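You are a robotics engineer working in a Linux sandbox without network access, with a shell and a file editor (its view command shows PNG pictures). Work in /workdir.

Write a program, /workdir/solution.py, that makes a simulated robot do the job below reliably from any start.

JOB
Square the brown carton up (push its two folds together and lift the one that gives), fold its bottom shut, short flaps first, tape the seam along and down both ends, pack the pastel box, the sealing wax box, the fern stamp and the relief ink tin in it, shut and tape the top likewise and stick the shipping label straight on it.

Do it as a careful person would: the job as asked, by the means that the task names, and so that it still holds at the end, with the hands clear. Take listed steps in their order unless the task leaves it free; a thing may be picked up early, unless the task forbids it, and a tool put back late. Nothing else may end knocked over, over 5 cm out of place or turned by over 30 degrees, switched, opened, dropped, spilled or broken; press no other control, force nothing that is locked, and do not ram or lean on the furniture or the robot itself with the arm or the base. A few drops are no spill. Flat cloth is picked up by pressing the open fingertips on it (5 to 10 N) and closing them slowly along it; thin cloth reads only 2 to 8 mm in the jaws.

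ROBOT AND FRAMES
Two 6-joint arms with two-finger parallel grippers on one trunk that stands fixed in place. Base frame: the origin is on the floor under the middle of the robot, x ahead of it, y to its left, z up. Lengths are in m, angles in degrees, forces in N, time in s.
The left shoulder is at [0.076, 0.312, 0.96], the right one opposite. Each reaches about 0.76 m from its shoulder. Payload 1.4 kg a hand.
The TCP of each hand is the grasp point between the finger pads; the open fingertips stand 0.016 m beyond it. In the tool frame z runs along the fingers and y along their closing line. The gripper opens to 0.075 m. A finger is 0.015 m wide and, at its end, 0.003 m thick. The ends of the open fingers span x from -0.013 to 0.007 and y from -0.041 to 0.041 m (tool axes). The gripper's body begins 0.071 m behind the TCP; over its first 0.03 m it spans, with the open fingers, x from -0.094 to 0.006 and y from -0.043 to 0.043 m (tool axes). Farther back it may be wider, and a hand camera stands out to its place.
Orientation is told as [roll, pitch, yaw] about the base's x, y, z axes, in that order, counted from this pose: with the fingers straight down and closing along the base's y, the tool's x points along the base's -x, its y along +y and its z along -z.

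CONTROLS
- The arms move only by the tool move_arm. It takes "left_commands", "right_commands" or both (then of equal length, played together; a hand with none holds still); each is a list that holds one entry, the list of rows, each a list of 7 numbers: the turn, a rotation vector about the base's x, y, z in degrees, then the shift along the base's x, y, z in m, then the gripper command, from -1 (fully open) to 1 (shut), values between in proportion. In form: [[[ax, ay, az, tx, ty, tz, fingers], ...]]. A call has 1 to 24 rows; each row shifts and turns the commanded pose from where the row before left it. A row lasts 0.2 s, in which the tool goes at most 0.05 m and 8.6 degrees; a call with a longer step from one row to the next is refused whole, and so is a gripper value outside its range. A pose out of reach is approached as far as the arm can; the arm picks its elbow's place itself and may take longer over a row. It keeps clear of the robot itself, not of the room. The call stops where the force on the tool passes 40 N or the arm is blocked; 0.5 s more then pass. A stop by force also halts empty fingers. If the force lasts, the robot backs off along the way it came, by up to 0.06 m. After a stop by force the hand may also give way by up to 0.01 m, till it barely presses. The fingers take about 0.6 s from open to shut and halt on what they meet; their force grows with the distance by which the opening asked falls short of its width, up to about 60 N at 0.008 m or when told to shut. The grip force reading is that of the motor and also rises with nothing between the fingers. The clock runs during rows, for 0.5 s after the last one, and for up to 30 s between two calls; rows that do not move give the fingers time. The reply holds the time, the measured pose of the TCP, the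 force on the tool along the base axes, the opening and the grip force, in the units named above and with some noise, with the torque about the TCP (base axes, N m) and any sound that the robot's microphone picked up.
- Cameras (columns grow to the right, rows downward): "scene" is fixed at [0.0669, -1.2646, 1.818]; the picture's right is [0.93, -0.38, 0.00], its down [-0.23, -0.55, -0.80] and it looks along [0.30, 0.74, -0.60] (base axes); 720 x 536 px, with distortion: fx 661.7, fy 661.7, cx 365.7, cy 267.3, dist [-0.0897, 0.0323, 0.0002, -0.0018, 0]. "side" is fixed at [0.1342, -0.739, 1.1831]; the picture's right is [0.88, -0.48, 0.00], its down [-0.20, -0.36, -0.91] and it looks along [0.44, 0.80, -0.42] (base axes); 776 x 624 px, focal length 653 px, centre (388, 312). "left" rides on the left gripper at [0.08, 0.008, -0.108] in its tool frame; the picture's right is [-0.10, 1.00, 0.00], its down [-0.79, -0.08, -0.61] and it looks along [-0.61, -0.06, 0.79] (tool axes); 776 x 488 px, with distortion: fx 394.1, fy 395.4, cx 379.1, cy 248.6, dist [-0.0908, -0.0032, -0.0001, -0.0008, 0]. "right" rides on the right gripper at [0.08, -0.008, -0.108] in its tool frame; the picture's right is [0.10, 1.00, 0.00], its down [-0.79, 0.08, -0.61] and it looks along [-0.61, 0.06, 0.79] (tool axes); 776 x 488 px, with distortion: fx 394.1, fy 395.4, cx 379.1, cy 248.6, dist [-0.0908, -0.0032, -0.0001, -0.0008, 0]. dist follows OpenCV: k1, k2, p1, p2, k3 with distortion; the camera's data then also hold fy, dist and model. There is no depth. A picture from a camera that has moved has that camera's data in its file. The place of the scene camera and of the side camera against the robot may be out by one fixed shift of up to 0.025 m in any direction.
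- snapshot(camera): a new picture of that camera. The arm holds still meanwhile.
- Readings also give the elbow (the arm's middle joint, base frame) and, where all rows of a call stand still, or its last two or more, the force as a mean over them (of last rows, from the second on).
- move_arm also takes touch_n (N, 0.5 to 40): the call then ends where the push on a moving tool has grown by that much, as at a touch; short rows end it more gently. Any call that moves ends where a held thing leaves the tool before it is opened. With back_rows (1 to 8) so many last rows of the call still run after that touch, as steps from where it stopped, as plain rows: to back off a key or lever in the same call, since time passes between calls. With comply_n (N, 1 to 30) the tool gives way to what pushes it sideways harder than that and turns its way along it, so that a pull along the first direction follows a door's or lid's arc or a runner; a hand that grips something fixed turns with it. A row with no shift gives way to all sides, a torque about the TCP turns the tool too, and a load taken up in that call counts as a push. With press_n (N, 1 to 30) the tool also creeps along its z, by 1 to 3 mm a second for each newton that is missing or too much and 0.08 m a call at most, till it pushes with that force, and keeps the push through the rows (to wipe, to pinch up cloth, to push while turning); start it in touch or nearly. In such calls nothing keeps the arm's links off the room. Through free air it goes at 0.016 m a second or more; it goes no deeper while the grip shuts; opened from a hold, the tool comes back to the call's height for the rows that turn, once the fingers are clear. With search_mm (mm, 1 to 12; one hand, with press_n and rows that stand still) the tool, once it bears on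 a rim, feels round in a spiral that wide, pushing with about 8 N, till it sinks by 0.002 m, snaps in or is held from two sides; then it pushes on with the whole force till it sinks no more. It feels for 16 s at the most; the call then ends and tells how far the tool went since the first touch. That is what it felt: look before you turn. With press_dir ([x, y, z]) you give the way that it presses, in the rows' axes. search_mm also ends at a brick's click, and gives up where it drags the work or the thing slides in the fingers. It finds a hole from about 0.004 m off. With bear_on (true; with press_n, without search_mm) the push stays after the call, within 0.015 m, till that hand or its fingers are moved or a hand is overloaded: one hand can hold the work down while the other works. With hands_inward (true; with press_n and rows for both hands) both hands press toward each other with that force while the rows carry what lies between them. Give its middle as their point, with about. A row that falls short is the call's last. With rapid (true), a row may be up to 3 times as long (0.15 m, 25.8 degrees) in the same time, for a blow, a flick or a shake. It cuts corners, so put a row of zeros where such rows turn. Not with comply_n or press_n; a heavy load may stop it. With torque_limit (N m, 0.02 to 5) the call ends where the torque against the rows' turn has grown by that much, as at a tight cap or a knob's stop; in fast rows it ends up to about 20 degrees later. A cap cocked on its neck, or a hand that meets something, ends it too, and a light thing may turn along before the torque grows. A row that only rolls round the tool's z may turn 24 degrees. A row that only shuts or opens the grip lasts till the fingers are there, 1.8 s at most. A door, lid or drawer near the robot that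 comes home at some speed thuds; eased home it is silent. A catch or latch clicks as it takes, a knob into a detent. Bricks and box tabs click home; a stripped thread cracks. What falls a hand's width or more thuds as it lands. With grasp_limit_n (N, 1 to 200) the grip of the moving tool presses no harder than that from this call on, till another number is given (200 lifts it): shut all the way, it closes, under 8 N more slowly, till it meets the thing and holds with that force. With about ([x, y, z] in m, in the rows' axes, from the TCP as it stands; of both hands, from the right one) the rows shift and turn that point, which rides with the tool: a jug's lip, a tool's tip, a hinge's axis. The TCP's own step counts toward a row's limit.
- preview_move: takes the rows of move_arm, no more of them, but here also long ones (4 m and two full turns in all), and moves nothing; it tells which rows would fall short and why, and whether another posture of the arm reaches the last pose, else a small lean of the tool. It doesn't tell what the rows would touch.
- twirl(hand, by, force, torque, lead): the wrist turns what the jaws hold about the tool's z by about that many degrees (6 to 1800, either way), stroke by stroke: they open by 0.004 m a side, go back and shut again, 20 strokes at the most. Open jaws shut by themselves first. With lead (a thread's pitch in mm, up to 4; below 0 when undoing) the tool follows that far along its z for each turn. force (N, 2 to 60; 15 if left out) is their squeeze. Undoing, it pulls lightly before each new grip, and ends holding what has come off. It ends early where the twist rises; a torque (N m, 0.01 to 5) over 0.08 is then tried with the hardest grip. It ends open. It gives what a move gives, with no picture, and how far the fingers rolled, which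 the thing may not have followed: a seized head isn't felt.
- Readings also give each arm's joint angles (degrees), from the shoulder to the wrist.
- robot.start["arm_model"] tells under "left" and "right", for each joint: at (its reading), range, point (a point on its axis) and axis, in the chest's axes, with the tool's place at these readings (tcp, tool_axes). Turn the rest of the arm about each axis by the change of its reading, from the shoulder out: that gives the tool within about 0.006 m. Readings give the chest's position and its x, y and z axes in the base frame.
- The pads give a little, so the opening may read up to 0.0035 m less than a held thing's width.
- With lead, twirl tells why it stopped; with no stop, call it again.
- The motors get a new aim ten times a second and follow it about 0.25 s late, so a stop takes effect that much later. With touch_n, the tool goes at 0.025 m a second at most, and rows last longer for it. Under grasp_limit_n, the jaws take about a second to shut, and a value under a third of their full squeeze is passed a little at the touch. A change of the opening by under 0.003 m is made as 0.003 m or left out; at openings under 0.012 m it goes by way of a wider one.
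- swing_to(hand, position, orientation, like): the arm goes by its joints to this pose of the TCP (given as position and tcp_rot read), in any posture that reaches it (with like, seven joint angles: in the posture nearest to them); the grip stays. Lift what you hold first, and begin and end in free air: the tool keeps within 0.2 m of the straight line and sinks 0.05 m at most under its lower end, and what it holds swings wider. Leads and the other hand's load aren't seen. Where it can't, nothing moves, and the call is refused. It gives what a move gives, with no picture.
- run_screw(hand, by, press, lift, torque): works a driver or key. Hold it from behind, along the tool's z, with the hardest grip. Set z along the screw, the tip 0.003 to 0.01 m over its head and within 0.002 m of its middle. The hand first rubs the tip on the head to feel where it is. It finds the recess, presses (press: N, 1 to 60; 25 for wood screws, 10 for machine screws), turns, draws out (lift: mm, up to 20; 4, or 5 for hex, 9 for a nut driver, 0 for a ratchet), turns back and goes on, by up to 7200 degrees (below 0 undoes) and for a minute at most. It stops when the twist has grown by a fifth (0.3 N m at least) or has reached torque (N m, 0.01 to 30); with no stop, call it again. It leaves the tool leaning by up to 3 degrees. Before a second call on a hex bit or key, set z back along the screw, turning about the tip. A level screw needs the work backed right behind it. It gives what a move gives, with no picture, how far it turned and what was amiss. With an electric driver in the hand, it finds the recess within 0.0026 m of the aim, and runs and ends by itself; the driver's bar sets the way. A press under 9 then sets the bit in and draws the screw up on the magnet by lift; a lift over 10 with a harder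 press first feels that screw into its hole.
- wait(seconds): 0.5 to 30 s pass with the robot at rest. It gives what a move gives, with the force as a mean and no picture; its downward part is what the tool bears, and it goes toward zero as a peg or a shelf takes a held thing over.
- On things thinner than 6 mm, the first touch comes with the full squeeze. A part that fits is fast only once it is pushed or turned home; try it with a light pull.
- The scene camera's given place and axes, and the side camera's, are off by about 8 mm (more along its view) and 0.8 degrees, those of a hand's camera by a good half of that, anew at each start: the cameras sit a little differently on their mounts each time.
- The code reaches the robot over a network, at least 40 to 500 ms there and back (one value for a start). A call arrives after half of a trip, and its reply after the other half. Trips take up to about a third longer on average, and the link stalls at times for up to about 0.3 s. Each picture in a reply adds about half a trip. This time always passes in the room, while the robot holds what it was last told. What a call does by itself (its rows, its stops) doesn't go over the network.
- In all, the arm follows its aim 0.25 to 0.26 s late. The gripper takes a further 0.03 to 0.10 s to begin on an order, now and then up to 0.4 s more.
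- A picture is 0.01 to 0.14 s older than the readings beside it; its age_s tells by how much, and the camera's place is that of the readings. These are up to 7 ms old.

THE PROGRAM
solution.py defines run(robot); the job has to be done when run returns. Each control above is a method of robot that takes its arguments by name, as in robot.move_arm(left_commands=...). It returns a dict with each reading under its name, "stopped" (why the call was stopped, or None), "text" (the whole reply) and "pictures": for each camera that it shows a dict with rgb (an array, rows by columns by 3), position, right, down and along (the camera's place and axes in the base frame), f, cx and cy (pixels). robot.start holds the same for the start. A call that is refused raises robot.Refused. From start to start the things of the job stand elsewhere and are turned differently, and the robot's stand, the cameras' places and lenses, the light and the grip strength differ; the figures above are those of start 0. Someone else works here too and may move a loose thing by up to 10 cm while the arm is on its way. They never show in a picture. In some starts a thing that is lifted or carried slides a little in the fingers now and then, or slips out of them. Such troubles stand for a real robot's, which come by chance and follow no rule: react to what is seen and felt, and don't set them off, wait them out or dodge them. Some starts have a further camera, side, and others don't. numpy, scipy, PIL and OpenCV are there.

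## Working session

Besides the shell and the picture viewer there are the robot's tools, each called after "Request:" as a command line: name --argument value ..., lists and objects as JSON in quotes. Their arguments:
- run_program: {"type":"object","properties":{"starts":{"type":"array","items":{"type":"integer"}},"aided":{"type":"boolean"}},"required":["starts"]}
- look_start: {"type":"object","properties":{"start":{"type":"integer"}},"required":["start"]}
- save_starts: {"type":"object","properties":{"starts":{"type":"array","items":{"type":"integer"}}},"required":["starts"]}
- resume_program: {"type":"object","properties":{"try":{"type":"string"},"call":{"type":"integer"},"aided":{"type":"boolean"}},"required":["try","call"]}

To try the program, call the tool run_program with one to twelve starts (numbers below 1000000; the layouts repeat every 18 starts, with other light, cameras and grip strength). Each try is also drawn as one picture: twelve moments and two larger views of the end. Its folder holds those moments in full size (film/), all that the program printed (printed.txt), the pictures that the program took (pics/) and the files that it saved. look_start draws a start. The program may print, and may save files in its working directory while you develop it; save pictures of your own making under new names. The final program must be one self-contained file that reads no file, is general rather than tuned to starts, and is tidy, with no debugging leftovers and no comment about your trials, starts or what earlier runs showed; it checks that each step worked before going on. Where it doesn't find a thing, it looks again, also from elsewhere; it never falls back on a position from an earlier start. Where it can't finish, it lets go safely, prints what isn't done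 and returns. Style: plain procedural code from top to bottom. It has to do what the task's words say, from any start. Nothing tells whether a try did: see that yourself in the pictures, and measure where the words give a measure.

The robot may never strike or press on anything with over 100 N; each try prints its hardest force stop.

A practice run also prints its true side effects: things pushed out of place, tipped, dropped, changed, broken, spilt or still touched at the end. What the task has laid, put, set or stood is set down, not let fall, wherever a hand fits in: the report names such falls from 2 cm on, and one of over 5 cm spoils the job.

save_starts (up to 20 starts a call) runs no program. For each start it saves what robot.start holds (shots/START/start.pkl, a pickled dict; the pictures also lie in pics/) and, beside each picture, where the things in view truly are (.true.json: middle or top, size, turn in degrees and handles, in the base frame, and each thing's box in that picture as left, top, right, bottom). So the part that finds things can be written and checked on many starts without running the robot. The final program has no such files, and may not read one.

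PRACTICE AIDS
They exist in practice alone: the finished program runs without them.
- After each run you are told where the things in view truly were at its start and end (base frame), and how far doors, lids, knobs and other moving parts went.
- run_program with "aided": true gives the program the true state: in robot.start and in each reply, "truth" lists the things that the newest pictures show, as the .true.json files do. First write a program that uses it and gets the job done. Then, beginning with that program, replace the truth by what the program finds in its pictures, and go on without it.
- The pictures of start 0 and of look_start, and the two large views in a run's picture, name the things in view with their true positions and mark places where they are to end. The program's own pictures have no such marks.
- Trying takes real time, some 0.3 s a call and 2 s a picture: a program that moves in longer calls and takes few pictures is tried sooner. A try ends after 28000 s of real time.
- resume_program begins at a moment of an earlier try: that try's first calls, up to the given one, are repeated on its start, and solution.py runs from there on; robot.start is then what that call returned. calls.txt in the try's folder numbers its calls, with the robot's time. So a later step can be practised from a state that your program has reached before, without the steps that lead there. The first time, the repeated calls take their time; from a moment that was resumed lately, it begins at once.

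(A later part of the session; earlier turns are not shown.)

Request:
run_program --starts '[36,5,2,7,21,14,9,16]' --aided true

```text
start 36: the program ran to its end; ended at 832 s after 353 calls; force stops 0; side effects: none; picture: runs/074_start36/film.png
truly, at the start (base frame, m): pastel box middle [0.405, 0.252, 0.731], turned -26.0 degrees; brown carton inside top [0.498, -0.047, 0.793], turned -111.0 degrees; sealing wax box middle [0.414, 0.148, 0.73], turned -4.0 degrees; fern stamp middle [0.572, 0.229, 0.732], turned -149.0 degrees; relief ink tin middle [0.535, 0.124, 0.737], turned 62.0 degrees; shipping label middle [0.703, 0.185, 0.795], turned -78.0 degrees; brown carton back bottom flap middle [0.409, -0.163, 0.731], turned to 0.0 degrees (shut 90.0, open 0.0); brown carton right bottom flap middle [0.4, -0.197, 0.724], turned to -0.0 degrees (shut 90.0, open 0.0); brown carton front bottom flap middle [0.459, -0.032, 0.722], turned to 0.0 degrees (shut 90.0, open 0.0); brown carton back wall middle [0.489, -0.194, 0.731], turned to 178.0 degrees (shut 90.0, open 0.0); brown carton left bottom flap middle [0.476, -0.001, 0.728], turned to 0.0 degrees (shut 90.0, open 0.0); brown carton right wall middle [0.477, -0.227, 0.724], turned to 2.0 degrees (shut 90.0, open 0.0); brown carton left wall middle [0.553, -0.031, 0.728], turned to 2.0 degrees (shut 90.0, open 0.0); brown carton back top flap middle [0.57, -0.225, 0.731], turned to 0.0 degrees (shut 90.0, open 0.0); brown carton right top flap middle [0.554, -0.256, 0.724], turned to -0.0 degrees (shut 90.0, open 0.0); brown carton front top flap middle [0.62, -0.095, 0.722], turned to 0.0 degrees (shut 90.0, open 0.0)
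truly, at the end (base frame, m): brown carton middle [0.413, -0.137, 0.841], turned -49.0 degrees; pastel box middle [0.405, 0.252, 0.731], turned -26.0 degrees; brown carton inside top [0.468, -0.09, 0.886], turned -49.0 degrees; sealing wax box middle [0.519, 0.333, 0.73], turned -1.0 degrees; fern stamp middle [0.572, 0.229, 0.732], turned -149.0 degrees; relief ink tin middle [0.411, 0.363, 0.737], turned -20.0 degrees; shipping label middle [0.703, 0.185, 0.795], turned -78.0 degrees; brown carton left bottom flap middle [0.422, -0.04, 0.889], turned to 88.9 degrees (shut 90.0, open 0.0); brown carton front bottom flap middle [0.435, -0.119, 0.914], turned to 53.2 degrees (shut 90.0, open 0.0); brown carton back bottom flap middle [0.505, -0.067, 0.914], turned to 53.2 degrees (shut 90.0, open 0.0); red tape gun middle [0.56, -0.509, 0.749], turned 34.0 degrees; brown carton left wall middle [0.4, -0.012, 0.841], turned to 87.2 degrees (shut 90.0, open 0.0); brown carton right bottom flap middle [0.517, -0.146, 0.889], turned to 88.7 degrees (shut 90.0, open 0.0); brown carton back wall middle [0.526, -0.049, 0.841], turned to 92.8 degrees (shut 90.0, open 0.0); brown carton right wall middle [0.539, -0.174, 0.841], turned to 87.2 degrees (shut 90.0, open 0.0); brown carton left top flap middle [0.4, -0.012, 0.759], turned to 0.0 degrees (shut 90.0, open 0.0)
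truly, parts that move: brown carton back bottom flap turns from 90 (shut) to 0 (open) degrees: 0 at the start, -7.6 to 90.3 on the way, 53.2 at the end; brown carton right bottom flap turns from 90 (shut) to 0 (open) degrees: -0 at the start, -1.1 to 145.1 on the way, 88.7 at the end; brown carton front bottom flap turns from 90 (shut) to 0 (open) degrees: 0 at the start, -3.6 to 90.3 on the way, 53.2 at the end; brown carton back wall turns from 90 (shut) to 0 (open) degrees: 178 at the start, 45 to 178 on the way, 92.8 at the end; brown carton left bottom flap turns from 90 (shut) to 0 (open) degrees: 0 at the start, 0 to 146.7 on the way, 88.9 at the end; brown carton right wall turns from 90 (shut) to 0 (open) degrees: 2 at the start, 2 to 135 on the way, 87.2 at the end; brown carton left wall turns from 90 (shut) to 0 (open) degrees: 2 at the start, 2 to 135 on the way, 87.2 at the end; brown carton back top flap turns from 90 (shut) to 0 (open) degrees: 0 at the start, -0.8 to 1.4 on the way, 1.1 at the end
shut and tape: the flaps do not shut
shut and tape: the flaps do not shut
shut and tape: the flaps do not shut
shut and tape: the flaps do not shut
The job is not done: shut and tape

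start 5: the program ran to its end; ended at 893 s after 432 calls; force stops 0; side effects: none; picture: runs/074_start5/film.png
truly, at the start (base frame, m): brown carton middle [0.385, -0.046, 0.722], turned -63.0 degrees; pastel box middle [0.332, 0.282, 0.731], turned 164.0 degrees; brown carton inside top [0.346, -0.067, 0.793], turned -63.0 degrees; sealing wax box middle [0.413, 0.158, 0.73], turned -97.0 degrees; fern stamp middle [0.436, 0.252, 0.732], turned 176.0 degrees; relief ink tin middle [0.506, 0.143, 0.737], turned -107.0 degrees; shipping label middle [0.585, 0.188, 0.795], turned -85.0 degrees; brown carton left bottom flap middle [0.296, -0.053, 0.728], turned to 0.0 degrees (shut 90.0, open 0.0); brown carton front bottom flap middle [0.308, -0.086, 0.722], turned to 0.0 degrees (shut 90.0, open 0.0); brown carton left wall middle [0.369, -0.015, 0.728], turned to 2.0 degrees (shut 90.0, open 0.0); brown carton back bottom flap middle [0.373, -0.21, 0.731], turned to 0.0 degrees (shut 90.0, open 0.0); brown carton back wall middle [0.449, -0.17, 0.731], turned to 178.0 degrees (shut 90.0, open 0.0); brown carton left top flap middle [0.442, 0.023, 0.728], turned to 0.0 degrees (shut 90.0, open 0.0); brown carton front top flap middle [0.462, -0.007, 0.722], turned to 0.0 degrees (shut 90.0, open 0.0); brown carton right bottom flap middle [0.392, -0.239, 0.724], turned to -0.0 degrees (shut 90.0, open 0.0); brown carton right wall middle [0.466, -0.202, 0.724], turned to 2.0 degrees (shut 90.0, open 0.0)
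truly, at the end (base frame, m): brown carton middle [0.379, -0.184, 0.841], turned -35.0 degrees; pastel box middle [0.364, 0.359, 0.731], turned -168.0 degrees; brown carton inside top [0.42, -0.125, 0.886], turned -35.0 degrees; sealing wax box middle [0.516, 0.331, 0.73], turned 168.0 degrees; fern stamp middle [0.436, 0.252, 0.732], turned 176.0 degrees; relief ink tin middle [0.337, 0.242, 0.737], turned 16.0 degrees; shipping label middle [0.585, 0.188, 0.795], turned -85.0 degrees; brown carton front bottom flap middle [0.396, -0.16, 0.914], turned to 53.1 degrees (shut 90.0, open 0.0); brown carton left bottom flap middle [0.363, -0.086, 0.889], turned to 88.1 degrees (shut 90.0, open 0.0); brown carton back bottom flap middle [0.448, -0.091, 0.914], turned to 52.8 degrees (shut 90.0, open 0.0); red tape gun middle [0.5, -0.509, 0.749], turned 57.0 degrees; brown carton right bottom flap middle [0.481, -0.166, 0.889], turned to 88.1 degrees (shut 90.0, open 0.0); brown carton left wall middle [0.334, -0.065, 0.841], turned to 88.3 degrees (shut 90.0, open 0.0); brown carton back wall middle [0.465, -0.068, 0.841], turned to 91.7 degrees (shut 90.0, open 0.0); brown carton right wall middle [0.51, -0.187, 0.841], turned to 88.3 degrees (shut 90.0, open 0.0); brown carton front top flap middle [0.38, -0.183, 0.755], turned to 1.4 degrees (shut 90.0, open 0.0)
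truly, parts that move: brown carton left bottom flap turns from 90 (shut) to 0 (open) degrees: 0 at the start, 0 to 146.1 on the way, 88.1 at the end; brown carton front bottom flap turns from 90 (shut) to 0 (open) degrees: 0 at the start, -2.4 to 90.3 on the way, 53.1 at the end; brown carton left wall turns from 90 (shut) to 0 (open) degrees: 2 at the start, 2 to 135 on the way, 88.3 at the end; brown carton back bottom flap turns from 90 (shut) to 0 (open) degrees: 0 at the start, -10.3 to 90.3 on the way, 52.8 at the end; brown carton back wall turns from 90 (shut) to 0 (open) degrees: 178 at the start, 45 to 178 on the way, 91.7 at the end; brown carton left top flap turns from 90 (shut) to 0 (open) degrees: 0 at the start, 0 to 0 on the way, 0 at the end; brown carton front top flap turns from 90 (shut) to 0 (open) degrees: 0 at the start, 0 to 3.3 on the way, 1.4 at the end; brown carton right bottom flap turns from 90 (shut) to 0 (open) degrees: -0 at the start, -0.1 to 145.3 on the way, 88.1 at the end
shut and tape: a pose is out of reach
shut and tape: an arm fell short of its way: stopped in row 4 (left hand): the arm was blocked (hand on something outside); the commanded pose is now the measured one
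shut and tape: an arm fell short of its way: stopped in row 4 (left hand): the arm was blocked (hand on something outside); the commanded pose is now the measured one
shut and tape: an arm fell short of its way: stopped in row 4 (left hand): the arm was blocked (hand on something outside); the commanded pose is now the measured one
The job is not done: shut and tape

start 2: the program crashed; ended at 783 s after 363 calls; force stops 0; side effects: none; picture: runs/074_start2/film.png
truly, at the start (base frame, m): brown carton middle [0.47, -0.221, 0.722], turned -73.0 degrees; pastel box middle [0.46, 0.016, 0.731], turned -102.0 degrees; brown carton inside top [0.428, -0.234, 0.793], turned -73.0 degrees; sealing wax box middle [0.575, -0.017, 0.73], turned 123.0 degrees; fern stamp middle [0.59, 0.076, 0.732], turned 62.0 degrees; relief ink tin middle [0.707, -0.158, 0.737], turned 98.0 degrees; shipping label middle [0.672, 0.034, 0.795], turned -95.0 degrees; brown carton left bottom flap middle [0.381, -0.212, 0.728], turned to 0.0 degrees (shut 90.0, open 0.0); brown carton front bottom flap middle [0.388, -0.246, 0.722], turned to 0.0 degrees (shut 90.0, open 0.0); brown carton left wall middle [0.46, -0.187, 0.728], turned to 2.0 degrees (shut 90.0, open 0.0); brown carton back bottom flap middle [0.43, -0.38, 0.731], turned to 0.0 degrees (shut 90.0, open 0.0); brown carton right bottom flap middle [0.444, -0.412, 0.724], turned to -0.0 degrees (shut 90.0, open 0.0); brown carton back wall middle [0.512, -0.354, 0.731], turned to 178.0 degrees (shut 90.0, open 0.0); brown carton left top flap middle [0.539, -0.162, 0.728], turned to 0.0 degrees (shut 90.0, open 0.0); brown carton front top flap middle [0.553, -0.195, 0.722], turned to 0.0 degrees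 (shut 90.0, open 0.0); brown carton right wall middle [0.523, -0.388, 0.724], turned to 2.0 degrees (shut 90.0, open 0.0)
truly, at the end (base frame, m): brown carton middle [0.412, -0.135, 0.841], turned -48.0 degrees; pastel box middle [0.441, 0.298, 0.731], turned 180.0 degrees; brown carton inside top [0.465, -0.087, 0.886], turned -48.0 degrees; sealing wax box middle [0.616, 0.209, 0.73], turned -173.0 degrees; fern stamp middle [0.569, 0.298, 0.732], turned 89.0 degrees; relief ink tin middle [0.493, 0.39, 0.737], turned 77.0 degrees; shipping label middle [0.672, 0.034, 0.795], turned -95.0 degrees; brown carton left bottom flap middle [0.419, -0.037, 0.889], turned to 88.9 degrees (shut 90.0, open 0.0); brown carton front bottom flap middle [0.433, -0.115, 0.914], turned to 53.2 degrees (shut 90.0, open 0.0); brown carton left wall middle [0.396, -0.009, 0.841], turned to 87.2 degrees (shut 90.0, open 0.0); brown carton back bottom flap middle [0.502, -0.063, 0.914], turned to 53.2 degrees (shut 90.0, open 0.0); brown carton back wall middle [0.523, -0.044, 0.841], turned to 92.8 degrees (shut 90.0, open 0.0); brown carton right bottom flap middle [0.516, -0.141, 0.889], turned to 89.1 degrees (shut 90.0, open 0.0); brown carton left top flap middle [0.396, -0.009, 0.759], turned to 0.0 degrees (shut 90.0, open 0.0); brown carton right wall middle [0.539, -0.169, 0.841], turned to 87.2 degrees (shut 90.0, open 0.0); brown carton front top flap middle [0.412, -0.134, 0.755], turned to 1.4 degrees (shut 90.0, open 0.0)
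truly, parts that move: brown carton left bottom flap turns from 90 (shut) to 0 (open) degrees: 0 at the start, 0 to 146.5 on the way, 88.9 at the end; brown carton front bottom flap turns from 90 (shut) to 0 (open) degrees: 0 at the start, -1.1 to 90.3 on the way, 53.2 at the end; brown carton left wall turns from 90 (shut) to 0 (open) degrees: 2 at the start, 2 to 135 on the way, 87.2 at the end; brown carton back bottom flap turns from 90 (shut) to 0 (open) degrees: 0 at the start, -7.1 to 90.3 on the way, 53.2 at the end; brown carton right bottom flap turns from 90 (shut) to 0 (open) degrees: -0 at the start, -0.1 to 144.8 on the way, 89.1 at the end; brown carton back wall turns from 90 (shut) to 0 (open) degrees: 178 at the start, 45 to 178 on the way, 92.8 at the end; brown carton left top flap turns from 90 (shut) to 0 (open) degrees: 0 at the start, 0 to 0 on the way, 0 at the end; brown carton front top flap turns from 90 (shut) to 0 (open) degrees: 0 at the start, 0 to 6.6 on the way, 1.4 at the end
shut and tape: an arm fell short of its way: stopped in row 4 (right hand): the held thing left the tool; the commanded pose is now the measured one
While withdrawing: a thing is not in sight
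Traceback (most recent call last):
  File "solution.py", line 2203, in run
    job()
    ~~~^^
  File "solution.py", line 2188, in job
    close_end()
    ~~~~~~~~~^^
  File "solution.py", line 2178, in close_end
    attempt(shut_and_tape)
    ~~~~~~~^^^^^^^^^^^^^^^
  File "solution.py", line 2138, in attempt
    return step(*args)
  File "solution.py", line 2172, in shut_and_tape
    tape_seam()
    ~~~~~~~~~^^
  File "solution.py", line 2284, in wrapped
    try: return _f(*a, **k)
                ~~^^^^^^^^^
  File "solution.py", line 1930, in tape_seam
    if gun_reach(g.gun, TAPING_GRIP) < 1:
       ~~~~~~~~~^^^^^^^^^^^^^^^^^^^^
  File "solution.py", line 1714, in gun_reach
    return rate([{"right": on_gun(spots, grip, up)} for up in (0, 0.06)], surroundings(["gun"]) + carton_solids(),
                           ~~~~~~^^^^^^^^^^^^^^^^^
  File "solution.py", line 1701, in on_gun
    return place(spot, (grip[0] + (GUN_HEIGHT + up) * Z, grip[1]))
  File "solution.py", line 108, in place
    T = about(Z, np.asarray(spot)[..., 2])
                 ~~~~~~~~~~~~~~~~^^^^^^^^
IndexError: too many indices for array: array is 0-dimensional, but 1 were indexed

start 7: the program ran to its end; ended at 951 s after 507 calls; force stops 0; side effects: none; picture: runs/074_start7/film.png
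truly, at the start (base frame, m): brown carton middle [0.517, -0.143, 0.722], turned -123.0 degrees; pastel box middle [0.418, 0.09, 0.731], turned -46.0 degrees; brown carton inside top [0.48, -0.118, 0.793], turned -123.0 degrees; sealing wax box middle [0.546, 0.081, 0.73], turned 8.0 degrees; fern stamp middle [0.49, 0.197, 0.732], turned -137.0 degrees; relief ink tin middle [0.366, 0.192, 0.737], turned -38.0 degrees; shipping label middle [0.637, 0.083, 0.795], turned -78.0 degrees; brown carton back bottom flap middle [0.368, -0.212, 0.731], turned to 0.0 degrees (shut 90.0, open 0.0); brown carton right bottom flap middle [0.352, -0.244, 0.724], turned to -0.0 degrees (shut 90.0, open 0.0); brown carton front bottom flap middle [0.445, -0.095, 0.722], turned to 0.0 degrees (shut 90.0, open 0.0); brown carton left bottom flap middle [0.468, -0.068, 0.728], turned to 0.0 degrees (shut 90.0, open 0.0); brown carton back wall middle [0.44, -0.26, 0.731], turned to 178.0 degrees (shut 90.0, open 0.0); brown carton right wall middle [0.421, -0.289, 0.724], turned to 2.0 degrees (shut 90.0, open 0.0); brown carton left wall middle [0.537, -0.114, 0.728], turned to 2.0 degrees (shut 90.0, open 0.0); brown carton back top flap middle [0.512, -0.307, 0.731], turned to 0.0 degrees (shut 90.0, open 0.0); brown carton right top flap middle [0.49, -0.335, 0.724], turned to -0.0 degrees (shut 90.0, open 0.0)
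truly, at the end (base frame, m): brown carton middle [0.387, -0.198, 0.841], turned -44.0 degrees; pastel box middle [0.421, 0.427, 0.731], turned 19.0 degrees; brown carton inside top [0.436, -0.146, 0.886], turned -44.0 degrees; sealing wax box middle [0.577, 0.301, 0.73], turned 1.0 degrees; fern stamp middle [0.469, 0.322, 0.732], turned -52.0 degrees; relief ink tin middle [0.389, 0.242, 0.737], turned -49.0 degrees; shipping label middle [0.637, 0.083, 0.795], turned -78.0 degrees; brown carton right bottom flap middle [0.488, -0.195, 0.889], turned to 88.2 degrees (shut 90.0, open 0.0); brown carton front bottom flap middle [0.404, -0.18, 0.917], turned to 45.1 degrees (shut 90.0, open 0.0); brown carton back bottom flap middle [0.476, -0.104, 0.925], turned to 23.4 degrees (shut 90.0, open 0.0); brown carton right wall middle [0.513, -0.22, 0.841], turned to 89.9 degrees (shut 90.0, open 0.0); brown carton left bottom flap middle [0.385, -0.097, 0.889], turned to 88.6 degrees (shut 90.0, open 0.0); brown carton back wall middle [0.486, -0.094, 0.841], turned to 90.1 degrees (shut 90.0, open 0.0); brown carton left wall middle [0.359, -0.072, 0.841], turned to 89.9 degrees (shut 90.0, open 0.0); brown carton right top flap middle [0.513, -0.22, 0.759], turned to 0.0 degrees (shut 90.0, open 0.0); brown carton back top flap middle [0.487, -0.094, 0.755], turned to -1.0 degrees (shut 90.0, open 0.0)
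truly, parts that move: brown carton back bottom flap turns from 90 (shut) to 0 (open) degrees: 0 at the start, -3.7 to 65.5 on the way, 23.4 at the end; brown carton right bottom flap turns from 90 (shut) to 0 (open) degrees: -0 at the start, -0.1 to 145.6 on the way, 88.2 at the end; brown carton front bottom flap turns from 90 (shut) to 0 (open) degrees: 0 at the start, -1.5 to 90.3 on the way, 45.1 at the end; brown carton left bottom flap turns from 90 (shut) to 0 (open) degrees: 0 at the start, 0 to 146 on the way, 88.6 at the end; brown carton back wall turns from 90 (shut) to 0 (open) degrees: 178 at the start, 45 to 178 on the way, 90.1 at the end; brown carton right wall turns from 90 (shut) to 0 (open) degrees: 2 at the start, 2 to 135 on the way, 89.9 at the end; brown carton left wall turns from 90 (shut) to 0 (open) degrees: 2 at the start, 2 to 135 on the way, 89.9 at the end; brown carton back top flap turns from 90 (shut) to 0 (open) degrees: 0 at the start, -2.2 to 2.7 on the way, -1 at the end
shift: an arm fell short of its way: stopped in row 9 (left hand): the held thing left the tool; the commanded pose is now the measured one
shift: an arm fell short of its way: stopped in row 3 (left hand): the held thing left the tool; the commanded pose is now the measured one
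shift: an arm fell short of its way: stopped in row 11 (left hand): the held thing left the tool; the commanded pose is now the measured one
shift: an arm fell short of its way: stopped in row 11 (left hand): the held thing left the tool; the commanded pose is now the measured one
square up: the carton is not square
shut and tape: an arm fell short of its way: stopped in row 2 (left hand): the arm was blocked (hand on something outside); the commanded pose is now the measured one
shut and tape: an arm fell short of its way: stopped in row 2 (left hand): the arm was blocked; the commanded pose is now the measured one
shut and tape: an arm fell short of its way: stopped in row 2 (left hand): the arm was blocked (hand on something outside); the commanded pose is now the measured one
shut and tape: an arm fell short of its way: stopped in row 2 (left hand): the arm was blocked; the commanded pose is now the measured one
The job is not done: shut and tape
While withdrawing: an arm fell short of its way: stopped in row 1 (left hand): the held thing left the tool; the commanded pose is now the measured one

start 21: the program ran to its end; ended at 457 s after 191 calls; force stops 0; side effects: none; picture: runs/074_start21/film.png
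truly, at the start (base frame, m): brown carton middle [0.488, -0.261, 0.722], turned -93.0 degrees; pastel box middle [0.567, -0.066, 0.731], turned -58.0 degrees; brown carton inside top [0.443, -0.258, 0.793], turned -93.0 degrees; sealing wax box middle [0.445, -0.05, 0.73], turned -168.0 degrees; fern stamp middle [0.546, 0.064, 0.732], turned -73.0 degrees; relief ink tin middle [0.717, -0.138, 0.737], turned 14.0 degrees; shipping label middle [0.702, -0.001, 0.795], turned -103.0 degrees; brown carton left bottom flap middle [0.407, -0.221, 0.728], turned to 0.0 degrees (shut 90.0, open 0.0); brown carton front bottom flap middle [0.401, -0.256, 0.722], turned to 0.0 degrees (shut 90.0, open 0.0); brown carton left wall middle [0.489, -0.226, 0.728], turned to 2.0 degrees (shut 90.0, open 0.0); brown carton back bottom flap middle [0.394, -0.396, 0.731], turned to 0.0 degrees (shut 90.0, open 0.0); brown carton right bottom flap middle [0.396, -0.431, 0.724], turned to -0.0 degrees (shut 90.0, open 0.0); brown carton back wall middle [0.48, -0.4, 0.731], turned to 178.0 degrees (shut 90.0, open 0.0); brown carton left top flap middle [0.572, -0.23, 0.728], turned to 0.0 degrees (shut 90.0, open 0.0); brown carton front top flap middle [0.574, -0.265, 0.722], turned to 0.0 degrees (shut 90.0, open 0.0); brown carton right wall middle [0.478, -0.436, 0.724], turned to 2.0 degrees (shut 90.0, open 0.0)
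truly, at the end (base frame, m): brown carton middle [0.488, -0.261, 0.722], turned -93.0 degrees; pastel box middle [0.567, -0.066, 0.731], turned -58.0 degrees; brown carton inside top [0.443, -0.258, 0.793], turned -93.0 degrees; sealing wax box middle [0.445, 0.39, 0.73], turned -167.0 degrees; fern stamp middle [0.521, 0.297, 0.732], turned -91.0 degrees; relief ink tin middle [0.717, -0.138, 0.737], turned 14.0 degrees; shipping label middle [0.702, -0.001, 0.795], turned -103.0 degrees; brown carton back bottom flap middle [0.394, -0.396, 0.731], turned to 0.0 degrees (shut 90.0, open 0.0); brown carton right bottom flap middle [0.396, -0.431, 0.724], turned to -0.0 degrees (shut 90.0, open 0.0); brown carton front bottom flap middle [0.401, -0.256, 0.722], turned to 0.0 degrees (shut 90.0, open 0.0); brown carton back wall middle [0.48, -0.4, 0.731], turned to 178.0 degrees (shut 90.0, open 0.0); brown carton left bottom flap middle [0.407, -0.221, 0.728], turned to 0.0 degrees (shut 90.0, open 0.0); brown carton right wall middle [0.478, -0.436, 0.724], turned to 2.0 degrees (shut 90.0, open 0.0); brown carton left wall middle [0.489, -0.226, 0.728], turned to 2.0 degrees (shut 90.0, open 0.0); brown carton back top flap middle [0.566, -0.405, 0.731], turned to 0.0 degrees (shut 90.0, open 0.0); brown carton right top flap middle [0.56, -0.44, 0.724], turned to -0.0 degrees (shut 90.0, open 0.0)
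truly, parts that move: brown carton left bottom flap turns from 90 (shut) to 0 (open) degrees: 0 at the start, 0 to 0 on the way, 0 at the end; brown carton front bottom flap turns from 90 (shut) to 0 (open) degrees: 0 at the start, 0 to 0 on the way, 0 at the end; brown carton left wall turns from 90 (shut) to 0 (open) degrees: 2 at the start, 2 to 2 on the way, 2 at the end; brown carton back bottom flap turns from 90 (shut) to 0 (open) degrees: 0 at the start, 0 to 0 on the way, 0 at the end; brown carton right bottom flap turns from 90 (shut) to 0 (open) degrees: -0 at the start, -0 to -0 on the way, -0 at the end; brown carton back wall turns from 90 (shut) to 0 (open) degrees: 178 at the start, 178 to 178 on the way, 178 at the end; brown carton left top flap turns from 90 (shut) to 0 (open) degrees: 0 at the start, 0 to 0 on the way, 0 at the end; brown carton front top flap turns from 90 (shut) to 0 (open) degrees: 0 at the start, 0 to 0 on the way, 0 at the end
shift: a pose is out of reach
shift: a pose is out of reach
shift: a pose is out of reach
shift: a pose is out of reach
The job is not done: shift

start 14: the program ran to its end; ended at 920 s after 465 calls; force stops 0; side effects: none; picture: runs/074_start14/film.png
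truly, at the start (base frame, m): brown carton middle [0.495, -0.063, 0.722], turned -86.0 degrees; pastel box middle [0.354, 0.289, 0.731], turned -89.0 degrees; brown carton inside top [0.45, -0.066, 0.793], turned -86.0 degrees; sealing wax box middle [0.439, 0.196, 0.73], turned -154.0 degrees; fern stamp middle [0.425, 0.296, 0.732], turned 71.0 degrees; relief ink tin middle [0.554, 0.13, 0.737], turned -79.0 degrees; shipping label middle [0.638, 0.176, 0.795], turned -87.0 degrees; brown carton left bottom flap middle [0.41, -0.033, 0.728], turned to 0.0 degrees (shut 90.0, open 0.0); brown carton front bottom flap middle [0.409, -0.069, 0.722], turned to 0.0 degrees (shut 90.0, open 0.0); brown carton back bottom flap middle [0.418, -0.208, 0.731], turned to 0.0 degrees (shut 90.0, open 0.0); brown carton right bottom flap middle [0.424, -0.243, 0.724], turned to -0.0 degrees (shut 90.0, open 0.0); brown carton left wall middle [0.493, -0.028, 0.728], turned to 2.0 degrees (shut 90.0, open 0.0); label feeder middle [0.676, 0.178, 0.757], turned -87.0 degrees; brown carton back wall middle [0.504, -0.203, 0.731], turned to 178.0 degrees (shut 90.0, open 0.0); brown carton right wall middle [0.506, -0.238, 0.724], turned to 2.0 degrees (shut 90.0, open 0.0); brown carton left top flap middle [0.575, -0.023, 0.728], turned to 0.0 degrees (shut 90.0, open 0.0)
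truly, at the end (base frame, m): brown carton middle [0.404, -0.125, 0.841], turned -46.0 degrees; pastel box middle [0.354, 0.289, 0.731], turned -89.0 degrees; brown carton inside top [0.456, -0.075, 0.886], turned -46.0 degrees; sealing wax box middle [0.51, 0.361, 0.73], turned -173.0 degrees; fern stamp middle [0.425, 0.296, 0.732], turned 71.0 degrees; relief ink tin middle [0.513, 0.271, 0.737], turned 52.0 degrees; shipping label middle [0.638, 0.176, 0.795], turned -87.0 degrees; brown carton back bottom flap middle [0.492, -0.05, 0.914], turned to 52.7 degrees (shut 90.0, open 0.0); brown carton front bottom flap middle [0.424, -0.105, 0.914], turned to 53.2 degrees (shut 90.0, open 0.0); brown carton left bottom flap middle [0.408, -0.027, 0.888], turned to 89.7 degrees (shut 90.0, open 0.0); red tape gun middle [0.545, -0.513, 0.749], turned 43.0 degrees; brown carton right bottom flap middle [0.508, -0.128, 0.889], turned to 89.2 degrees (shut 90.0, open 0.0); brown carton back wall middle [0.512, -0.031, 0.841], turned to 92.8 degrees (shut 90.0, open 0.0); brown carton left wall middle [0.384, 0.0, 0.841], turned to 87.2 degrees (shut 90.0, open 0.0); brown carton right wall middle [0.532, -0.155, 0.841], turned to 87.2 degrees (shut 90.0, open 0.0); brown carton back top flap middle [0.512, -0.031, 0.755], turned to 0.4 degrees (shut 90.0, open 0.0)
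truly, parts that move: brown carton left bottom flap turns from 90 (shut) to 0 (open) degrees: 0 at the start, 0 to 147.8 on the way, 89.7 at the end; brown carton front bottom flap turns from 90 (shut) to 0 (open) degrees: 0 at the start, -2.6 to 90.3 on the way, 53.2 at the end; brown carton back bottom flap turns from 90 (shut) to 0 (open) degrees: 0 at the start, -10.3 to 90.3 on the way, 52.7 at the end; brown carton right bottom flap turns from 90 (shut) to 0 (open) degrees: -0 at the start, -0.1 to 147.2 on the way, 89.2 at the end; brown carton left wall turns from 90 (shut) to 0 (open) degrees: 2 at the start, 2 to 135 on the way, 87.2 at the end; brown carton back wall turns from 90 (shut) to 0 (open) degrees: 178 at the start, 45 to 178 on the way, 92.8 at the end; brown carton right wall turns from 90 (shut) to 0 (open) degrees: 2 at the start, 2 to 135 on the way, 87.2 at the end; brown carton left top flap turns from 90 (shut) to 0 (open) degrees: 0 at the start, 0 to 0 on the way, 0 at the end
shift: an arm fell short of its way: stopped in row 3 (left hand): the held thing left the tool; the commanded pose is now the measured one
While withdrawing: an arm fell short of its way: stopped in row 1 (left hand): the held thing left the tool; the commanded pose is now the measured one
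shut and tape: the gun has slid in the fingers
shut and tape: a pose is out of reach
shut and tape: an arm fell short of its way: stopped in row 3 (left hand): the arm was blocked (hand on something outside); the commanded pose is now the measured one
shut and tape: an arm fell short of its way: stopped in row 3 (left hand): the arm was blocked (hand on something outside); the commanded pose is now the measured one
The job is not done: shut and tape

start 9: the program ran to its end; ended at 952 s after 472 calls; force stops 0; side effects: none; picture: runs/074_start9/film.png
truly, at the start (base frame, m): brown carton middle [0.3, -0.177, 0.722], turned -76.0 degrees; pastel box middle [0.278, 0.121, 0.731], turned -163.0 degrees; brown carton inside top [0.256, -0.188, 0.793], turned -76.0 degrees; sealing wax box middle [0.373, 0.152, 0.73], turned 88.0 degrees; fern stamp middle [0.444, 0.014, 0.732], turned -23.0 degrees; relief ink tin middle [0.354, 0.032, 0.737], turned -22.0 degrees; shipping label middle [0.558, 0.068, 0.795], turned -95.0 degrees; brown carton back wall middle [0.334, -0.313, 0.731], turned to 178.0 degrees (shut 90.0, open 0.0); brown carton left wall middle [0.291, -0.143, 0.728], turned to 2.0 degrees (shut 90.0, open 0.0); brown carton back bottom flap middle [0.25, -0.334, 0.731], turned to 0.0 degrees (shut 90.0, open 0.0); brown carton back top flap middle [0.417, -0.292, 0.731], turned to 0.0 degrees (shut 90.0, open 0.0); brown carton right wall middle [0.342, -0.348, 0.724], turned to 2.0 degrees (shut 90.0, open 0.0); brown carton front bottom flap middle [0.216, -0.198, 0.722], turned to 0.0 degrees (shut 90.0, open 0.0); brown carton front top flap middle [0.383, -0.157, 0.722], turned to 0.0 degrees (shut 90.0, open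 0.0); brown carton left bottom flap middle [0.211, -0.163, 0.728], turned to 0.0 degrees (shut 90.0, open 0.0); brown carton left top flap middle [0.371, -0.123, 0.728], turned to 0.0 degrees (shut 90.0, open 0.0)
truly, at the end (base frame, m): brown carton middle [0.399, -0.157, 0.841], turned -42.0 degrees; pastel box middle [0.517, 0.211, 0.731], turned 0.0 degrees; brown carton inside top [0.447, -0.104, 0.886], turned -42.0 degrees; sealing wax box middle [0.42, 0.302, 0.73], turned 0.0 degrees; fern stamp middle [0.344, 0.391, 0.732], turned 108.0 degrees; relief ink tin middle [0.32, 0.207, 0.737], turned -43.0 degrees; shipping label middle [0.558, 0.068, 0.795], turned -95.0 degrees; brown carton front bottom flap middle [0.417, -0.137, 0.915], turned to 50.1 degrees (shut 90.0, open 0.0); brown carton left bottom flap middle [0.395, -0.059, 0.889], turned to 89.4 degrees (shut 90.0, open 0.0); brown carton back bottom flap middle [0.48, -0.076, 0.914], turned to 53.1 degrees (shut 90.0, open 0.0); red tape gun middle [0.438, -0.598, 0.749], turned 23.0 degrees; brown carton right bottom flap middle [0.503, -0.152, 0.889], turned to 89.4 degrees (shut 90.0, open 0.0); brown carton left wall middle [0.369, -0.034, 0.841], turned to 87.2 degrees (shut 90.0, open 0.0); brown carton back wall middle [0.499, -0.054, 0.841], turned to 92.8 degrees (shut 90.0, open 0.0); brown carton right wall middle [0.529, -0.177, 0.841], turned to 87.2 degrees (shut 90.0, open 0.0); brown carton left top flap middle [0.369, -0.034, 0.759], turned to 0.0 degrees (shut 90.0, open 0.0)
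truly, parts that move: brown carton back wall turns from 90 (shut) to 0 (open) degrees: 178 at the start, 45 to 178 on the way, 92.8 at the end; brown carton left wall turns from 90 (shut) to 0 (open) degrees: 2 at the start, 2 to 135 on the way, 87.2 at the end; brown carton back bottom flap turns from 90 (shut) to 0 (open) degrees: 0 at the start, -7.4 to 90.3 on the way, 53.1 at the end; brown carton back top flap turns from 90 (shut) to 0 (open) degrees: 0 at the start, -1 to 1.1 on the way, 1.1 at the end; brown carton right wall turns from 90 (shut) to 0 (open) degrees: 2 at the start, 2 to 135 on the way, 87.2 at the end; brown carton front bottom flap turns from 90 (shut) to 0 (open) degrees: 0 at the start, -4 to 90.3 on the way, 50.1 at the end; brown carton front top flap turns from 90 (shut) to 0 (open) degrees: 0 at the start, 0 to 5.6 on the way, 1.4 at the end; brown carton left bottom flap turns from 90 (shut) to 0 (open) degrees: 0 at the start, -1.8 to 145.5 on the way, 89.4 at the end
shut and tape: an arm fell short of its way: stopped in row 4 (left hand): the arm was blocked (hand on something outside); the commanded pose is now the measured one
shut and tape: an arm fell short of its way: stopped in row 5 (left hand): the arm was blocked (hand on something outside); the commanded pose is now the measured one
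shut and tape: an arm fell short of its way: stopped in row 4 (left hand): the arm was blocked (hand on something outside); the commanded pose is now the measured one
shut and tape: an arm fell short of its way: stopped in row 4 (left hand): the arm was blocked (hand on something outside); the commanded pose is now the measured one
The job is not done: shut and tape

start 16: the program ran to its end; ended at 967 s after 471 calls; force stops 0; side effects: none; picture: runs/074_start16/film.png
truly, at the start (base frame, m): brown carton middle [0.412, -0.166, 0.722], turned -81.0 degrees; pastel box middle [0.335, 0.123, 0.731], turned -16.0 degrees; brown carton inside top [0.368, -0.173, 0.793], turned -81.0 degrees; sealing wax box middle [0.26, 0.02, 0.73], turned -70.0 degrees; fern stamp middle [0.44, 0.143, 0.732], turned -149.0 degrees; relief ink tin middle [0.364, 0.0, 0.737], turned -28.0 degrees; shipping label middle [0.522, 0.069, 0.795], turned -83.0 degrees; brown carton left bottom flap middle [0.325, -0.144, 0.728], turned to 0.0 degrees (shut 90.0, open 0.0); brown carton front bottom flap middle [0.326, -0.179, 0.722], turned to 0.0 degrees (shut 90.0, open 0.0); brown carton left wall middle [0.407, -0.132, 0.728], turned to 2.0 degrees (shut 90.0, open 0.0); brown carton back bottom flap middle [0.347, -0.318, 0.731], turned to 0.0 degrees (shut 90.0, open 0.0); brown carton left top flap middle [0.488, -0.119, 0.728], turned to 0.0 degrees (shut 90.0, open 0.0); brown carton back wall middle [0.433, -0.305, 0.731], turned to 178.0 degrees (shut 90.0, open 0.0); brown carton front top flap middle [0.497, -0.153, 0.722], turned to 0.0 degrees (shut 90.0, open 0.0); brown carton right bottom flap middle [0.356, -0.352, 0.724], turned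 to -0.0 degrees (shut 90.0, open 0.0); brown carton right wall middle [0.438, -0.34, 0.724], turned to 2.0 degrees (shut 90.0, open 0.0)
truly, at the end (base frame, m): brown carton middle [0.395, -0.13, 0.841], turned -46.0 degrees; pastel box middle [0.343, 0.213, 0.731], turned -35.0 degrees; brown carton inside top [0.446, -0.08, 0.886], turned -46.0 degrees; sealing wax box middle [0.342, 0.396, 0.73], turned 17.0 degrees; fern stamp middle [0.417, 0.301, 0.732], turned -90.0 degrees; relief ink tin middle [0.518, 0.307, 0.737], turned -27.0 degrees; shipping label middle [0.522, 0.069, 0.795], turned -83.0 degrees; brown carton back bottom flap middle [0.482, -0.055, 0.914], turned to 53.1 degrees (shut 90.0, open 0.0); brown carton front bottom flap middle [0.415, -0.11, 0.914], turned to 53.2 degrees (shut 90.0, open 0.0); brown carton left bottom flap middle [0.398, -0.032, 0.889], turned to 89.3 degrees (shut 90.0, open 0.0); red tape gun middle [0.44, -0.605, 0.749], turned 18.0 degrees; brown carton right bottom flap middle [0.499, -0.133, 0.889], turned to 89.2 degrees (shut 90.0, open 0.0); brown carton back wall middle [0.503, -0.035, 0.841], turned to 92.8 degrees (shut 90.0, open 0.0); brown carton left wall middle [0.375, -0.005, 0.841], turned to 87.2 degrees (shut 90.0, open 0.0); brown carton right wall middle [0.523, -0.159, 0.841], turned to 87.2 degrees (shut 90.0, open 0.0); brown carton back top flap middle [0.502, -0.036, 0.755], turned to 1.0 degrees (shut 90.0, open 0.0)
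truly, parts that move: brown carton left bottom flap turns from 90 (shut) to 0 (open) degrees: 0 at the start, -0.4 to 146.3 on the way, 89.3 at the end; brown carton front bottom flap turns from 90 (shut) to 0 (open) degrees: 0 at the start, -3.3 to 90.3 on the way, 53.2 at the end; brown carton left wall turns from 90 (shut) to 0 (open) degrees: 2 at the start, 2 to 135 on the way, 87.2 at the end; brown carton back bottom flap turns from 90 (shut) to 0 (open) degrees: 0 at the start, -7.7 to 90.3 on the way, 53.1 at the end; brown carton left top flap turns from 90 (shut) to 0 (open) degrees: 0 at the start, 0 to 0 on the way, 0 at the end; brown carton back wall turns from 90 (shut) to 0 (open) degrees: 178 at the start, 45 to 178 on the way, 92.8 at the end; brown carton front top flap turns from 90 (shut) to 0 (open) degrees: 0 at the start, 0 to 8.6 on the way, 1.2 at the end; brown carton right bottom flap turns from 90 (shut) to 0 (open) degrees: -0 at the start, -0.1 to 146.2 on the way, 89.2 at the end
shut and tape: an arm fell short of its way: stopped in row 5 (left hand): the arm was blocked (hand on something outside); the commanded pose is now the measured one
shut and tape: an arm fell short of its way: stopped in row 5 (left hand): the arm was blocked (hand on something outside); the commanded pose is now the measured one
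shut and tape: an arm fell short of its way: stopped in row 4 (left hand): the arm was blocked (hand on something outside); the commanded pose is now the measured one
shut and tape: an arm fell short of its way: stopped in row 4 (left hand): the arm was blocked (hand on something outside); the commanded pose is now the measured one
The job is not done: shut and tape
```

```bash
cd /workdir; for s in 36 5 16; do echo "#### $s"; awk '/^== .* tape_seam/{n++} n==1' runs/074_start$s/log.txt | grep -v "shot" | cut -c1-200 | head -42 | tail -32; done
```

```text
#### 36
   roll shift 3.000000000000086 0.45522213
t516.9 R 531,-539,856 e-1,-1,-9/1 F0,0,0 m0 w21.8 
   roll shift 2.2000000000000908 0.4377656
t522.1 L 445,-62,978 e1,1,-2/0 F1,-1,-1 m29 
   fit [112   0 138] [104   0 137] 0.96
   LOCATED 476,-100,42 sq87 fl54,52,90,90 moved2 err 1,1,-0.4 th87
t526.8 L 441,-60,931 e-3,5,-9/2 F0,0,-1 m34  | c476,-100,841 psi43 th87 bb54 fb56
t528.2 L 441,-60,924 e-4,5,-10/2 F1,-1,-5 m34 w56.8  | c474,-102,841 psi43 th87 bb65 fb70
t529.7 L 438,-58,911 e-6,7,-12/3 F1,-1,-8 m35 w43.9  | c474,-102,841 psi43 th87 bb82 fb84
t531.1 L 441,-60,904 e-4,5,-6/2 F1,-1,-11 m37 w43.9  | c474,-102,841 psi43 th87 
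t532.6 L 440,-60,902 e-5,4,-8/2 F1,-1,-13 m37 w43.9 
   fit [ 52   0 112] [20  0 90] 0.67
   fit [ 71   0 130] [  6   0 125] 0.65
   fit [ 46   0 138] [ 22   0 116] 0.75
   fit [ 70   0 122] [15  0 79] 0.49
   fit [ 54   0 130] [ 12   0 126] 0.75
   fit [ 61   0 130] [  7   0 125] 0.69
   fit [ 53   0 110] [ 13   0 110] 0.75
   fit [ 59   0 129] [  9   0 124] 0.71
   fit [ 49   0 131] [ 15   0 131] 0.81
   fit [ 47   0 109] [ 10   0 104] 0.73
   fit [ 49   0 130] [  6   0 125] 0.73
   fit [ 48   0 130] [  9   0 123] 0.74
   LOCATED 475,-102,43 sq88 fl90,30,90,90 moved3 err 1,0,-0.1 th87
FAIL Traceback (most recent call last):
  File "solution.py", line 2284, in wrapped
    try: return _f(*a, **k)
                ~~^^^^^^^^^
  File "solution.py", line 1936, in tape_seam
    whole = run_tape(shut_flaps())
                     ~~~~~~~~~~^^
  File "solution.py", line 1864, in shut_flaps
#### 5
   fit [132   0 166] [ 72   0 159] 0.78
   LOCATED 459,-96,48 sq85 fl56,48,90,86 moved3 err -2,3,0.0 th87
t625.9 L 420,-61,931 e-4,4,-9/2 F0,0,-1 m36  | c462,-99,841 psi48 th87 bb53 fb55
t627.1 L 419,-61,924 e-5,4,-10/2 F1,-1,-5 m37 w57.0  | c461,-100,841 psi48 th87 bb65 fb68
t628.4 L 417,-60,911 e-7,5,-13/3 F0,0,-7 m38 w44.2  | c462,-100,841 psi48 th87 bb81 fb83
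t629.6 L 420,-62,903 e-4,3,-7/2 F1,-1,-11 m39 w44.0  | c462,-100,841 psi48 th87 
t631.0 L 419,-62,901 e-5,3,-9/2 F1,0,-13 m39 w44.0 
   fit [ 50   0 112] [ 16   0 112] 0.79
   fit [ 77   0 147] [ 20   0 130] 0.67
   fit [ 35   0 156] [ 16   0 135] 0.79
   fit [ 51   0 152] [ 15   0 136] 0.74
   fit [ 53   0 183] [ 16   0 154] 0.72
   fit [ 56   0 155] [ 18   0 130] 0.7
   LOCATED 458,-97,47 sq86 fl90,90,90,90 moved1 err -3,4,-0.3 th87
t641.0 R 480,-559,863 e2,0,0/0 F-1,0,0 m2 w21.7 
t647.5 R 666,-282,1027 e-1,2,-4/0 F0,0,0 m12 w21.7 
t648.9 R 671,-286,977 e0,2,1/0 F0,-1,0 m15 w21.7 
      roller 1,-139,0 true 3,-136,6
   roll shift -0.1999999999998947 0.50982285
t650.0 R 668,-282,972 e1,3,-4/0 F0,-1,0 m17 w21.7 
      roller 2,-133,-3 true 0,-134,-3
   TEXT ['stopped in row 4 (left hand): the arm was blocked (hand on something outside); the commanded pose is now the measured one']
t652.0 L 438,-83,921 e0,0,0/0 F-2,2,2 m40 w44.2 R 659,-280,965 e0,0,0/0 F-1,0,-3 m21 w21.7  | c461,-100,841 psi48 th87 bb72 fb70
FAIL Traceback (most recent call last):
  File "solution.py", line 1322, in act
    go(convert(left), convert(right), **options)
    ~~^^^^^^^^^^^^^^^^^^^^^^^^^^^^^^^^^^^^^^^^^^
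  File "solution.py", line 2257, in go
    try: _go(left, right, **k)
         ~~~^^^^^^^^^^^^^^^^^^
  File "solution.py", line 376, in go
    send(commands, **options)
#### 16
   fit [120   0  40] [75  0 38] 0.71
   fit [120   0  40] [75  0 38] 0.71
   LOCATED 458,-95,48 sq85 fl51,56,90,88 moved7 err 2,5,0.5 th87
t610.3 L 418,-60,931 e-5,4,-10/2 F1,-1,-2 m38  | c456,-100,841 psi48 th87 bb53 fb55
t611.5 L 418,-58,923 e-5,5,-10/2 F1,-1,-5 m39 w57.0  | c457,-99,841 psi47 th87 bb65 fb68
t612.7 L 418,-55,910 e-5,9,-13/3 F0,0,-7 m40 w44.3  | c457,-99,841 psi47 th87 bb81 fb83
t613.9 L 421,-58,903 e-2,6,-7/2 F0,-1,-10 m41 w44.0  | c457,-99,841 psi47 th87 
t615.1 L 419,-58,901 e-4,6,-9/2 F1,-1,-13 m41 w44.0 
   fit [46  0 59] [14  0 57] 0.68
   fit [53  0 42] [16  0 31] 0.49
   fit [39  0 43] [ 8  0 18] 0.32
   fit [43  0 58] [10  0 56] 0.65
   fit [47  0 43] [13  0 17] 0.33
   fit [57  0 42] [11  0 30] 0.41
   fit [44  0 59] [13  0 57] 0.68
   fit [56  0 42] [ 7  0 31] 0.39
   fit [90  0 86] [23  0 10] 0.19
   fit [44  0 59] [ 9  0 56] 0.63
   fit [73  0 56] [10  0 23] 0.26
   fit [59  0 42] [ 8  0 27] 0.35
   LOCATED 455,-102,48 sq86 fl88,90,90,90 moved8 err -2,-3,0.0 th87
t638.5 R 664,-288,1037 e-1,2,4/1 F0,0,0 m5 w21.7 
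t639.9 R 668,-293,982 e-1,0,3/0 F0,0,0 m8 w21.7 
      roller -1,-139,3 true 2,-141,13
   roll shift -1.799999999999885 0.5891831
t641.0 R 668,-290,977 e1,0,0/0 F0,0,0 m10 w21.7 
      roller 2,-137,-2 true 0,-140,8
   TEXT ['stopped in row 5 (left hand): the arm was blocked (hand on something outside); the commanded pose is now the measured one']
t643.1 L 437,-85,921 e0,0,0/0 F-2,2,2 m41 w44.3 R 656,-282,962 e0,0,0/0 F-1,0,-3 m16 w21.7  | c457,-99,841 psi47 th87 bb72 fb70
FAIL Traceback (most recent call last):
  File "solution.py", line 1322, in act
    go(convert(left), convert(right), **options)
```

```bash
cd /workdir; grep -h "blocked" runs/0[5-7]*/log.txt | cut -c1-110 | sed 's/row [0-9]*/row N/' | sort | uniq -c | sort -rn | head; ls runs/074_start5/ | head -30; grep -n "" runs/074_start5/calls.txt | awk -F: '$1>250 && $1<262' | cut -c1-260
```

```text
     15 RETRY shut_and_tape an arm fell short of its way: stopped in row N (left hand): the arm was blocked (hand on s
     15 <run_path>.Trouble: an arm fell short of its way: stopped in row N (left hand): the arm was blocked (hand on s
     13    TEXT ['stopped in row N (left hand): the arm was blocked (hand on something outside); the commanded pose is
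      3    TEXT ['heard: rip', 'stopped in row N (left hand): the arm was blocked (hand on something outside); the com
      2 RETRY shut_and_tape an arm fell short of its way: stopped in row N (left hand): the arm was blocked; the comma
      2 <run_path>.Trouble: an arm fell short of its way: stopped in row N (left hand): the arm was blocked; the comma
      2    TEXT ['stopped in row N (left hand): the arm was blocked; the commanded pose is now the measured one']
      1 RETRY tape_seam an arm fell short of its way: stopped in row N (right hand): the arm was blocked; the commande
      1 FAIL stopped in row N (left hand): the arm was blocked (hand on something outside); the commanded pose is now 
      1 <run_path>.Trouble: an arm fell short of its way: stopped in row N (right hand): the arm was blocked; the comm
calls.txt
film
film.png
log.txt
mark01.pkl
mark02.pkl
mark03.pkl
mark04.pkl
mark05.pkl
mark06.pkl
mark07.pkl
mark08.pkl
mark09.pkl
mark10.pkl
mark11.pkl
mark12.pkl
mark13.pkl
mark14.pkl
mark15.pkl
mark16.pkl
pics
printed.txt
shot000.pkl
shot001.pkl
shot002.pkl
shot003.pkl
shot004.pkl
shot005.pkl
shot006.pkl
shot007.pkl
251:251 550.3 s snapshot
252:252 550.5 s snapshot
253:253 557.5 s move_arm
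254:254 560.0 s move_arm
255:255 560.1 s snapshot
256:256 560.4 s snapshot
257:257 560.7 s snapshot
258:258 564.0 s move_arm
259:259 565.6 s move_arm
260:260 566.9 s move_arm
261:261 568.1 s move_arm
```

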